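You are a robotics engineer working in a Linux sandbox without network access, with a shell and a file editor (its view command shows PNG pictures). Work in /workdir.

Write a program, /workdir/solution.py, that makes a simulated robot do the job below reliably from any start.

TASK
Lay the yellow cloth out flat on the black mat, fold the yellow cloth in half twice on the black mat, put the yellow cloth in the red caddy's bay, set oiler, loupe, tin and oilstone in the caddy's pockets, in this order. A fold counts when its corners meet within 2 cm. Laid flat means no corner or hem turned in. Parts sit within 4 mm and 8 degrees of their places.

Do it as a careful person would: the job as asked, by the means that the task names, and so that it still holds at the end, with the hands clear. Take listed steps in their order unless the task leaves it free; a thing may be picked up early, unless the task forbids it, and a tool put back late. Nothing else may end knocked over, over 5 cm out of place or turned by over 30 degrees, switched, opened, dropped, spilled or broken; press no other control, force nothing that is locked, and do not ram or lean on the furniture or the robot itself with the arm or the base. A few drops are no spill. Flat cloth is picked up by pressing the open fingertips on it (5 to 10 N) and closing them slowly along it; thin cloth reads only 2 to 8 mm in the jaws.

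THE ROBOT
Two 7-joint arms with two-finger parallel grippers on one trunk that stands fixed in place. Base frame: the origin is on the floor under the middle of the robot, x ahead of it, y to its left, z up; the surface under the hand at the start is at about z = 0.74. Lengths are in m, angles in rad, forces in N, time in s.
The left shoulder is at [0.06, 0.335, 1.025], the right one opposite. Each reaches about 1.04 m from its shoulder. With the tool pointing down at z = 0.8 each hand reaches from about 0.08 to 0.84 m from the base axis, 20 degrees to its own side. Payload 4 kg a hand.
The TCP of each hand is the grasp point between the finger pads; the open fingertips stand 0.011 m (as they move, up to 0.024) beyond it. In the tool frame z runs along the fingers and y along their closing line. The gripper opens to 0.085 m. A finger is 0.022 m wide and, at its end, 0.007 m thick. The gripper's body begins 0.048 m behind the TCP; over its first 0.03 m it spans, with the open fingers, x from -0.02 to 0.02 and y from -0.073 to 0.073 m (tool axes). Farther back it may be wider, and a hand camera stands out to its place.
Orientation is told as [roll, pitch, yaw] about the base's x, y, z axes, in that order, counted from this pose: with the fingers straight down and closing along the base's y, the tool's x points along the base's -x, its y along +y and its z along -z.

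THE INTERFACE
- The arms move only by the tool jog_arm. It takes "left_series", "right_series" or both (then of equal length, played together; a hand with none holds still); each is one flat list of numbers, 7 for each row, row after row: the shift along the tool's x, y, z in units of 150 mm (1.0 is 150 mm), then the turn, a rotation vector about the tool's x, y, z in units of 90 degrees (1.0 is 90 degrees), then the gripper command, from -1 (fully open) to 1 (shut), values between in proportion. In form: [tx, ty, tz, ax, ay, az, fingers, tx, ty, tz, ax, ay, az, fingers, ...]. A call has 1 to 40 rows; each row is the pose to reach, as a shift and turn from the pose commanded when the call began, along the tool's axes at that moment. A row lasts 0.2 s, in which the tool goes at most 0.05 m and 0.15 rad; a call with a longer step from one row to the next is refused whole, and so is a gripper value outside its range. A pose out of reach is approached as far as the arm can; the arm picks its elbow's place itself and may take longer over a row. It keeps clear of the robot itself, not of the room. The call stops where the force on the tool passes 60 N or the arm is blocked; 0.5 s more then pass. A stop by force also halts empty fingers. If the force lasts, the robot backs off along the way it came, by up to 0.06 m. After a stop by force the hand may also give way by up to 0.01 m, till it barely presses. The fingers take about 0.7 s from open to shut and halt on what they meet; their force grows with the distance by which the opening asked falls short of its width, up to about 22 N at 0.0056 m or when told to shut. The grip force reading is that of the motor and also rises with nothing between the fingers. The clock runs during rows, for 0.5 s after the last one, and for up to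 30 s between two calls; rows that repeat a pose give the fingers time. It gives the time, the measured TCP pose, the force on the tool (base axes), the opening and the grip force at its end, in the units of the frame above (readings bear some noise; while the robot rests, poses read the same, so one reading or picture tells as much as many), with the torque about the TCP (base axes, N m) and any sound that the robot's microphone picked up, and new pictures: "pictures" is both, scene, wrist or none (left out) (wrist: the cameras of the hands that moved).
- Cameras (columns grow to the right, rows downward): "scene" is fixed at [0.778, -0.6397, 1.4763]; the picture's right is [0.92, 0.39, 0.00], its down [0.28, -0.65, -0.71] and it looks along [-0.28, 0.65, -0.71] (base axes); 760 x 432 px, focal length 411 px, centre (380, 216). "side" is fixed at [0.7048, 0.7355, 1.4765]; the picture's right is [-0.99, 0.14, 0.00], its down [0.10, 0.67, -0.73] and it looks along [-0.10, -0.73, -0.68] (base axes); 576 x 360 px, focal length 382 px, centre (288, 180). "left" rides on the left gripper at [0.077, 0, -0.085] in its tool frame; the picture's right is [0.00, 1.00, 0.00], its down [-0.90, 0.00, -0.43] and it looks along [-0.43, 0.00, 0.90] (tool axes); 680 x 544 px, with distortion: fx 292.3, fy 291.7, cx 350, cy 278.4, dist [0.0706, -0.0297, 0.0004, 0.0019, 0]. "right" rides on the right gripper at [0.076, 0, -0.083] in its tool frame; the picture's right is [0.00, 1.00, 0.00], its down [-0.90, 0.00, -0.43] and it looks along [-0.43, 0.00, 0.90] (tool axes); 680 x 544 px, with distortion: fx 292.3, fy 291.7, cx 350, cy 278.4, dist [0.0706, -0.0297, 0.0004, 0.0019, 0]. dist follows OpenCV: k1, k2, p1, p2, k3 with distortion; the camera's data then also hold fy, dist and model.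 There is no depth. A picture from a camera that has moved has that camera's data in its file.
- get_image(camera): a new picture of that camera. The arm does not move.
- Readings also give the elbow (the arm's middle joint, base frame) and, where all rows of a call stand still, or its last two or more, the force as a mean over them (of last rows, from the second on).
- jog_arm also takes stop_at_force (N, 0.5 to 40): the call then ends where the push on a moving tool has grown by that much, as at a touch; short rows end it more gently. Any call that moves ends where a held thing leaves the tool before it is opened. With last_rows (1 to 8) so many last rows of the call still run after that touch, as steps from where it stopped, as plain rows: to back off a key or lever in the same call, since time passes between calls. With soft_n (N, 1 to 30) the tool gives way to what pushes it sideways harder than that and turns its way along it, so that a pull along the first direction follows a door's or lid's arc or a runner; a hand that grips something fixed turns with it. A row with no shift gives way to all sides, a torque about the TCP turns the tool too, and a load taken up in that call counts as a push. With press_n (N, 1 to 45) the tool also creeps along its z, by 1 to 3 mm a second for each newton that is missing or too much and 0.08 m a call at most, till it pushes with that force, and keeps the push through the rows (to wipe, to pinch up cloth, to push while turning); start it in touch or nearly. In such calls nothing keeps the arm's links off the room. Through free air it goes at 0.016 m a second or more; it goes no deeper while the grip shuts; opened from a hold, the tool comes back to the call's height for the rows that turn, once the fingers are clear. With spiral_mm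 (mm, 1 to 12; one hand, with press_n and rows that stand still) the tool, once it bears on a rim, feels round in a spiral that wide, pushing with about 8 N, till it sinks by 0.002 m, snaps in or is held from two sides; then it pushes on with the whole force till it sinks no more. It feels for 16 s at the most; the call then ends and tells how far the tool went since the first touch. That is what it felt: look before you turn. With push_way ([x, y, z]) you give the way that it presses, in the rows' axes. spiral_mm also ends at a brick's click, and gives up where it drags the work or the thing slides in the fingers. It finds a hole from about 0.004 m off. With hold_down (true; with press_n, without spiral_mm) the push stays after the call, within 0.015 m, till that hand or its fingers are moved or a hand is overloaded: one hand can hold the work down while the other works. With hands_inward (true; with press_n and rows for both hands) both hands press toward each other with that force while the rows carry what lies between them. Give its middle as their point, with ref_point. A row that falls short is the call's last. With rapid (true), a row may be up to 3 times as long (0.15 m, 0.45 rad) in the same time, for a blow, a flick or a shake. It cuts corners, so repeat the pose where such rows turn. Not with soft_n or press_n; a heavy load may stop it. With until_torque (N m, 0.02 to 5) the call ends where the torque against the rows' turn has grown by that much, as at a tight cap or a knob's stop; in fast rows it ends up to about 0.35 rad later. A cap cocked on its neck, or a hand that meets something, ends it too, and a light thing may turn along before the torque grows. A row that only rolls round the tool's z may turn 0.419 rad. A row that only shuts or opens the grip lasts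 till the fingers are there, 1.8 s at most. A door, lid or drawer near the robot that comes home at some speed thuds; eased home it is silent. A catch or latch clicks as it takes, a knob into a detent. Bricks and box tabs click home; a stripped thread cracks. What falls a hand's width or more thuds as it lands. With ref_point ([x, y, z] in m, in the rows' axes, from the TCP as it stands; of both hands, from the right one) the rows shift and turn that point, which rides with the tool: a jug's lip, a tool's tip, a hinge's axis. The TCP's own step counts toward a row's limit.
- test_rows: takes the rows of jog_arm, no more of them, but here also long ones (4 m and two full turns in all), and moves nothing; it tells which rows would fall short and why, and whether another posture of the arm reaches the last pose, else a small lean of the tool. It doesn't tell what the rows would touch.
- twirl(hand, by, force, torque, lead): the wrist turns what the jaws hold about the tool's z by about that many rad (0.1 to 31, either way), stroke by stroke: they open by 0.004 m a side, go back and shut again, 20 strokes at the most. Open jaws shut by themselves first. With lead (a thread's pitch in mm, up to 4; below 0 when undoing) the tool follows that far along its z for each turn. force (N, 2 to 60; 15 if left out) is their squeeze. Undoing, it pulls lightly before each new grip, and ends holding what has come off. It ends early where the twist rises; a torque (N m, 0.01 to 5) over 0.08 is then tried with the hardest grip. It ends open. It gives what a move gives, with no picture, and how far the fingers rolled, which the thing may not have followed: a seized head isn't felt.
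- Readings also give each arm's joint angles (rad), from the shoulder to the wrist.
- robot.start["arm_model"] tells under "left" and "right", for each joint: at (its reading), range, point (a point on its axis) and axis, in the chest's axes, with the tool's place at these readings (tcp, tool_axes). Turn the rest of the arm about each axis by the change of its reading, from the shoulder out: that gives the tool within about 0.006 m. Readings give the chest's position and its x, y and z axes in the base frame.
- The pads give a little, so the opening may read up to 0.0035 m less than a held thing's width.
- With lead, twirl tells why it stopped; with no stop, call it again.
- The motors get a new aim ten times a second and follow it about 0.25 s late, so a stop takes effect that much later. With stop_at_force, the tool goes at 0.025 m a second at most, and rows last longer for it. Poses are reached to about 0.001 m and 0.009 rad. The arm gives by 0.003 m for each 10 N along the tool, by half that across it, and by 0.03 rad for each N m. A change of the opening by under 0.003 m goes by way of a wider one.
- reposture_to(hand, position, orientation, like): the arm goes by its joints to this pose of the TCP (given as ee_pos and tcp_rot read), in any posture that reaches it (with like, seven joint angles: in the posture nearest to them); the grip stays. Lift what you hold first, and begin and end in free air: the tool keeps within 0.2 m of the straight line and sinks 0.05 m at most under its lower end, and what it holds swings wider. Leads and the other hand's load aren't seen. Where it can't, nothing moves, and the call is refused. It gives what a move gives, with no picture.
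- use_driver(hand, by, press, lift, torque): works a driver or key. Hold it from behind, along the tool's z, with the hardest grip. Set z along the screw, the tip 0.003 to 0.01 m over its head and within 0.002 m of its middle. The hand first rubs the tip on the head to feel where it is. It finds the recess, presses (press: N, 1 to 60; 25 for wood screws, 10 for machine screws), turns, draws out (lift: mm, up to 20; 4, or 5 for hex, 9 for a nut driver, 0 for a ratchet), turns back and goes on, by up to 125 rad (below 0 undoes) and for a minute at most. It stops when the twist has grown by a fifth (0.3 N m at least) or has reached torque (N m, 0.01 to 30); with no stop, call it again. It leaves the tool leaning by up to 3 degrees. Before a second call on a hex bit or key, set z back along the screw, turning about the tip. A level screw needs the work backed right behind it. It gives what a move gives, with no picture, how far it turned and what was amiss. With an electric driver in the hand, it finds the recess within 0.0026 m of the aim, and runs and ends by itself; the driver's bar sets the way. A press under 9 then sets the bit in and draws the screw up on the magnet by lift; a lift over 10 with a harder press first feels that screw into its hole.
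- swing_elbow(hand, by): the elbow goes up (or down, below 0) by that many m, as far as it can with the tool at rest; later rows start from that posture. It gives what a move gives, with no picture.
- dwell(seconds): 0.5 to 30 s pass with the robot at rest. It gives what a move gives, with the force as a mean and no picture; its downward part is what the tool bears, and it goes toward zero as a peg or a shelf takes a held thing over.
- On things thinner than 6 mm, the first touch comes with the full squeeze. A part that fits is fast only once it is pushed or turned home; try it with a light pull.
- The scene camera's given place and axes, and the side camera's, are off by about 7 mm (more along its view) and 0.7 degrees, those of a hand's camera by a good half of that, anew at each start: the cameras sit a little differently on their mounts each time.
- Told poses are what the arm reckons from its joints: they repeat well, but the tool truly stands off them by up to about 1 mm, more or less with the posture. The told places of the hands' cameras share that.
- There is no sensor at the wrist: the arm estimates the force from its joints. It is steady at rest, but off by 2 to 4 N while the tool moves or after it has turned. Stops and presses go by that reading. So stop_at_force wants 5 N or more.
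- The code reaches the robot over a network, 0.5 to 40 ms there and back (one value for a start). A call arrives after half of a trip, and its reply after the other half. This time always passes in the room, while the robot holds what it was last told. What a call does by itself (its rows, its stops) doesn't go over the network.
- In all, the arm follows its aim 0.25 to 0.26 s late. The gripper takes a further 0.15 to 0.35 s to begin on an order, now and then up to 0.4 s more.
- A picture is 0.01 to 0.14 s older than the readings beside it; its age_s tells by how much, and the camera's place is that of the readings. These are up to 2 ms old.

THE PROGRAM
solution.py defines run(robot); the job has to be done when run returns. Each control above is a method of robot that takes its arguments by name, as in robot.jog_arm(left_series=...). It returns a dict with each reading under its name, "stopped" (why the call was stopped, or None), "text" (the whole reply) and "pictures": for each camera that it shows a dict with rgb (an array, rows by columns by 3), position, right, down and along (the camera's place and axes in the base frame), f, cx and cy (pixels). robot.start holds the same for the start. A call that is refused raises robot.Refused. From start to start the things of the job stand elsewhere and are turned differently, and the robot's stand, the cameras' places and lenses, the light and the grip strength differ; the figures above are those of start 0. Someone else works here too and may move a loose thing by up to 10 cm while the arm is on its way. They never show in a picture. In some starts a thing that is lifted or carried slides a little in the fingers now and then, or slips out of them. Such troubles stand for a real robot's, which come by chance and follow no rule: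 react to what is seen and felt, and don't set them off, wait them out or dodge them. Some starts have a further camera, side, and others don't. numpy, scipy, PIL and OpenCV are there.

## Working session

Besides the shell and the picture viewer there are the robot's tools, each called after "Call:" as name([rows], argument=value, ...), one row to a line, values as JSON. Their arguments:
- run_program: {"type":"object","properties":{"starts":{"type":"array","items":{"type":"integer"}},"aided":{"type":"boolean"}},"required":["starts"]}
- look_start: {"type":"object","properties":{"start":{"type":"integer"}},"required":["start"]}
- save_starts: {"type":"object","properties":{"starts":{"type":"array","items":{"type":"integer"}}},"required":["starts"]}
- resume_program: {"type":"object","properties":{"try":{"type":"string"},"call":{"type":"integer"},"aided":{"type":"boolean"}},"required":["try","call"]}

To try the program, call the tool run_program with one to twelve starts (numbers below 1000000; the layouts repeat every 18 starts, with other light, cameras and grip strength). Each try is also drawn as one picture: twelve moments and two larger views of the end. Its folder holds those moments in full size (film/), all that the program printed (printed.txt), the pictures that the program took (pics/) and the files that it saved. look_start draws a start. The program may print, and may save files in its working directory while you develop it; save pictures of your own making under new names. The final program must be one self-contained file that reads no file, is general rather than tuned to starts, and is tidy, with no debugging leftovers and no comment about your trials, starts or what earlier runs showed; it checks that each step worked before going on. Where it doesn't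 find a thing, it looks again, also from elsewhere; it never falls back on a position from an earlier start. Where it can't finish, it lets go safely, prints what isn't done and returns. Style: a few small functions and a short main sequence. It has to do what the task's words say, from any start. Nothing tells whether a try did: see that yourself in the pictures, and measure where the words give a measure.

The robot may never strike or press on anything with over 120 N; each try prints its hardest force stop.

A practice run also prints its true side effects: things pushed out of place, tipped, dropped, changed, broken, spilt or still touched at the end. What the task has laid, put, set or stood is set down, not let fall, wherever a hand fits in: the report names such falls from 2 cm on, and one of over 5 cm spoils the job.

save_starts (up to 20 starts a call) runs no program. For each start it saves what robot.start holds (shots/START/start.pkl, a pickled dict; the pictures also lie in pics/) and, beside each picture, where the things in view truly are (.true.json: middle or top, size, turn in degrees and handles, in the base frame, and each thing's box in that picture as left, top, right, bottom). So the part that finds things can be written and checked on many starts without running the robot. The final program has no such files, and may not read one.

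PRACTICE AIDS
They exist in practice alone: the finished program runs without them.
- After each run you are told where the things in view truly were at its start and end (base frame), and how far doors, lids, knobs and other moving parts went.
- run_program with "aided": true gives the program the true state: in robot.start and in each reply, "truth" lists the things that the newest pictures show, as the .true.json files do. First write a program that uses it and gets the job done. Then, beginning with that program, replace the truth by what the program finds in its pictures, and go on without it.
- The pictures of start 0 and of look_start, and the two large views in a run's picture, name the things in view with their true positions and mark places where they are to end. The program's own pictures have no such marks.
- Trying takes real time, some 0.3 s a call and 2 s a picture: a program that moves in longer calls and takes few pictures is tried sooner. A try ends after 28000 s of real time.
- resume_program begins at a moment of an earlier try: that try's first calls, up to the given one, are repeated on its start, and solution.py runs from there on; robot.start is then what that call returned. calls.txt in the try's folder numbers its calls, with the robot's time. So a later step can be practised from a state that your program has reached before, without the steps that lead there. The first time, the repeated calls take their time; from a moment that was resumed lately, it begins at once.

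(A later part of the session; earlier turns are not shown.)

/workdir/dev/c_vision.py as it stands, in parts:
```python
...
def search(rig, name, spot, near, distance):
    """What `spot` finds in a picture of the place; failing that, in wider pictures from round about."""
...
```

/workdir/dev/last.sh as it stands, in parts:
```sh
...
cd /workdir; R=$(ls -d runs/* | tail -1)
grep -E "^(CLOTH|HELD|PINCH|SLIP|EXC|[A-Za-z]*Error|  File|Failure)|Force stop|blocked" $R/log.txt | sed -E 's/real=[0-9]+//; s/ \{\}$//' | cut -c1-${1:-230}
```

```bash
cd /workdir; grep -vE "^(mount|STATE)" runs/048_start31/log.txt | grep -A22 "^SEEN oiler" | cut -c1-200 | sed -E 's/real=[0-9]+//' | grep -vE "^SEEN (l|t|oils)"; echo; grep -E "oilstone|left the" runs/048_start27/log.txt | cut -c1-260; grep -l "left the tool" runs/048*/log.txt; for s in 19 21 23 25 27 28 29 30 31 32 34 35; do python3 - $s <<'E'
import sys,re,numpy as np
L=open(f'/workdir/runs/048_start{sys.argv[1]}/log.txt').read()
for n in ('oiler','loupe','tin','oilstone'):
    a=re.search(rf'^SEEN {n} \S+ (\[.*?\])',L,re.M); b=re.search(rf'^PART {n} \S+ (\[.*?\])',L,re.M)
    if a and b:
        d=np.linalg.norm((np.array(eval(a[1]))-eval(b[1]))[:2])
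        if d>0.008: print(sys.argv[1],n,a[1],b[1])
E
done
```

```text
SEEN oiler #23 [0.4858, -0.1935, 0.0] err [1.8, -0.5] [0.74, 0.858] 0 over 0 share 0.87
  #24 t=45.4   | r [0.454, -0.204, 1.017, 0.318, -0.002, -0.001] gap=0.0852 F=[-1.8, 0.7, 3.0] | l [0.45, 0.166, 1.0, -0.409, 0.0, 0.0] gap=0.0852 F=[2.2, -3.5, 0.0]
  #26 t=46.9   | r [0.413, -0.218, 0.946, 0.323, -0.002, -0.001] gap=0.0544 F=[-3.2, 0.3, 3.4] | l [0.45, 0.166, 1.0, -0.409, 0.0, 0.0] gap=0.0852 F=[3.1, -3.5, -1.2]
  #27 t=48.0   | r [0.414, -0.217, 0.896, 0.325, -0.001, -0.0] gap=0.0544 F=[-1.4, 1.2, 2.1]
PART oiler #28 [0.4853, -0.1928, -0.0] err [1.3, 0.2] [0.74, 0.858] 0 over 0.4 share 1.0
  #29 t=49.8   | r [0.486, -0.193, 0.854, 0.325, -0.001, -0.0] gap=0.0544 F=[-1.7, -0.6, 5.1]
  #30 t=51.9  {'stop_at_force': 7} | r [0.485, -0.193, 0.814, 0.316, 0.002, 0.001] gap=0.0544 F=[-0.3, 1.6, -0.6]
  #31 t=53.1   | r [0.485, -0.193, 0.814, 0.325, 0.003, -0.001] gap=0.0392 F=[-0.1, 1.7, -0.9]
  #32 t=55.2   | r [0.526, -0.117, 0.857, 0.002, -0.007, -0.0] gap=0.0 F=[1.3, -0.2, -2.7] stopped in row 8 (right hand): the held thing left the tool; the commanded pose is now the measured on
  #33 t=56.5   | r [0.526, -0.117, 0.857, 0.002, -0.007, -0.0] gap=0.0452 F=[1.2, -0.9, -2.9]
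  #34 t=58.5   | r [0.526, -0.118, 0.987, 0.002, -0.005, 0.002] gap=0.0452 F=[-0.5, 0.5, -1.3]
  #35 t=60.1   | r [0.531, -0.146, 0.899, 0.388, -0.001, 0.002] gap=0.0852 F=[0.4, 0.2, -0.5] | l [0.449, 0.243, 1.0, -0.236, -0.0, -0.002] gap=0.0852 F=[1.9, -2.9, 0.2]
  #37 t=61.7   | r [0.635, -0.215, 1.078, 0.204, 0.003, 0.003] gap=0.0852 F=[0.0, 1.0, -0.9] | l [0.451, 0.15, 1.0, -0.436, -0.001, 0.003] gap=0.0852 F=[2.2, -3.8, -2.4]
CADDY [ 7.025e-01 -2.093e-01 -3.000e-04] [np.float64(0.96), np.float64(0.4), np.float64(0.36), np.float64(0.41)]
  #39 t=63.5   | r [0.453, -0.204, 1.018, 0.315, -0.005, -0.007] gap=0.0852 F=[1.4, 0.5, -1.7] | l [0.45, 0.167, 1.0, -0.411, -0.002, 0.001] gap=0.0852 F=[1.0, -3.2, -2.2]
  #41 t=64.6   | r [0.423, -0.186, 0.944, 0.391, 0.0, 0.0] gap=0.0544 F=[-0.4, -0.6, -1.1] | l [0.45, 0.202, 1.001, -0.325, 0.003, 0.001] gap=0.0852 F=[0.3, -3.8, -1.2]
  #42 t=65.7   | r [0.421, -0.186, 0.897, 0.391, 0.0, 0.0] gap=0.0544 F=[-0.1, 1.9, -1.6]
PART oiler #43 [0.4917, -0.1565, -0.0] err [1.7, 0.5] [0.74, 0.858] 0 over 0.4 share 1.0
  #44 t=67.5   | r [0.492, -0.156, 0.854, 0.391, 0.0, 0.0] gap=0.0544 F=[-0.6, 1.0, -0.3]
  #45 t=69.6  {'stop_at_force': 7} | r [0.492, -0.156, 0.814, 0.391, 0.0, 0.0] gap=0.0544 F=[1.5, -0.8, -1.3]

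SEEN oilstone #23 [0.5256, -0.2579, 2.2689] err [0.6, 1.1] [0.74, 0.765] 0 over 0 share 0.95
PART oilstone #76 [0.525, -0.2589, 2.3409] err [-0.0, 0.1] [0.74, 0.765] 0 over 0.1 share 1.0
POCKET oilstone [ 0.3 -1.2 -0.4] -1.5 0.9
PART oilstone #94 [0.5263, -0.2592, 2.3387] err [0.3, -0.2] [0.74, 0.765] 0 over 0.1 share 1.0
POCKET oilstone [-1.5  0.6 16.3] -0.7 0.94
PART oilstone #105 [0.6514, -0.3375, -0.0034] err [0.4, -0.5] [0.744, 0.769] 0 over 0.6 share 1.0
DONE oilstone
runs/048_start28/log.txt
runs/048_start31/log.txt
```

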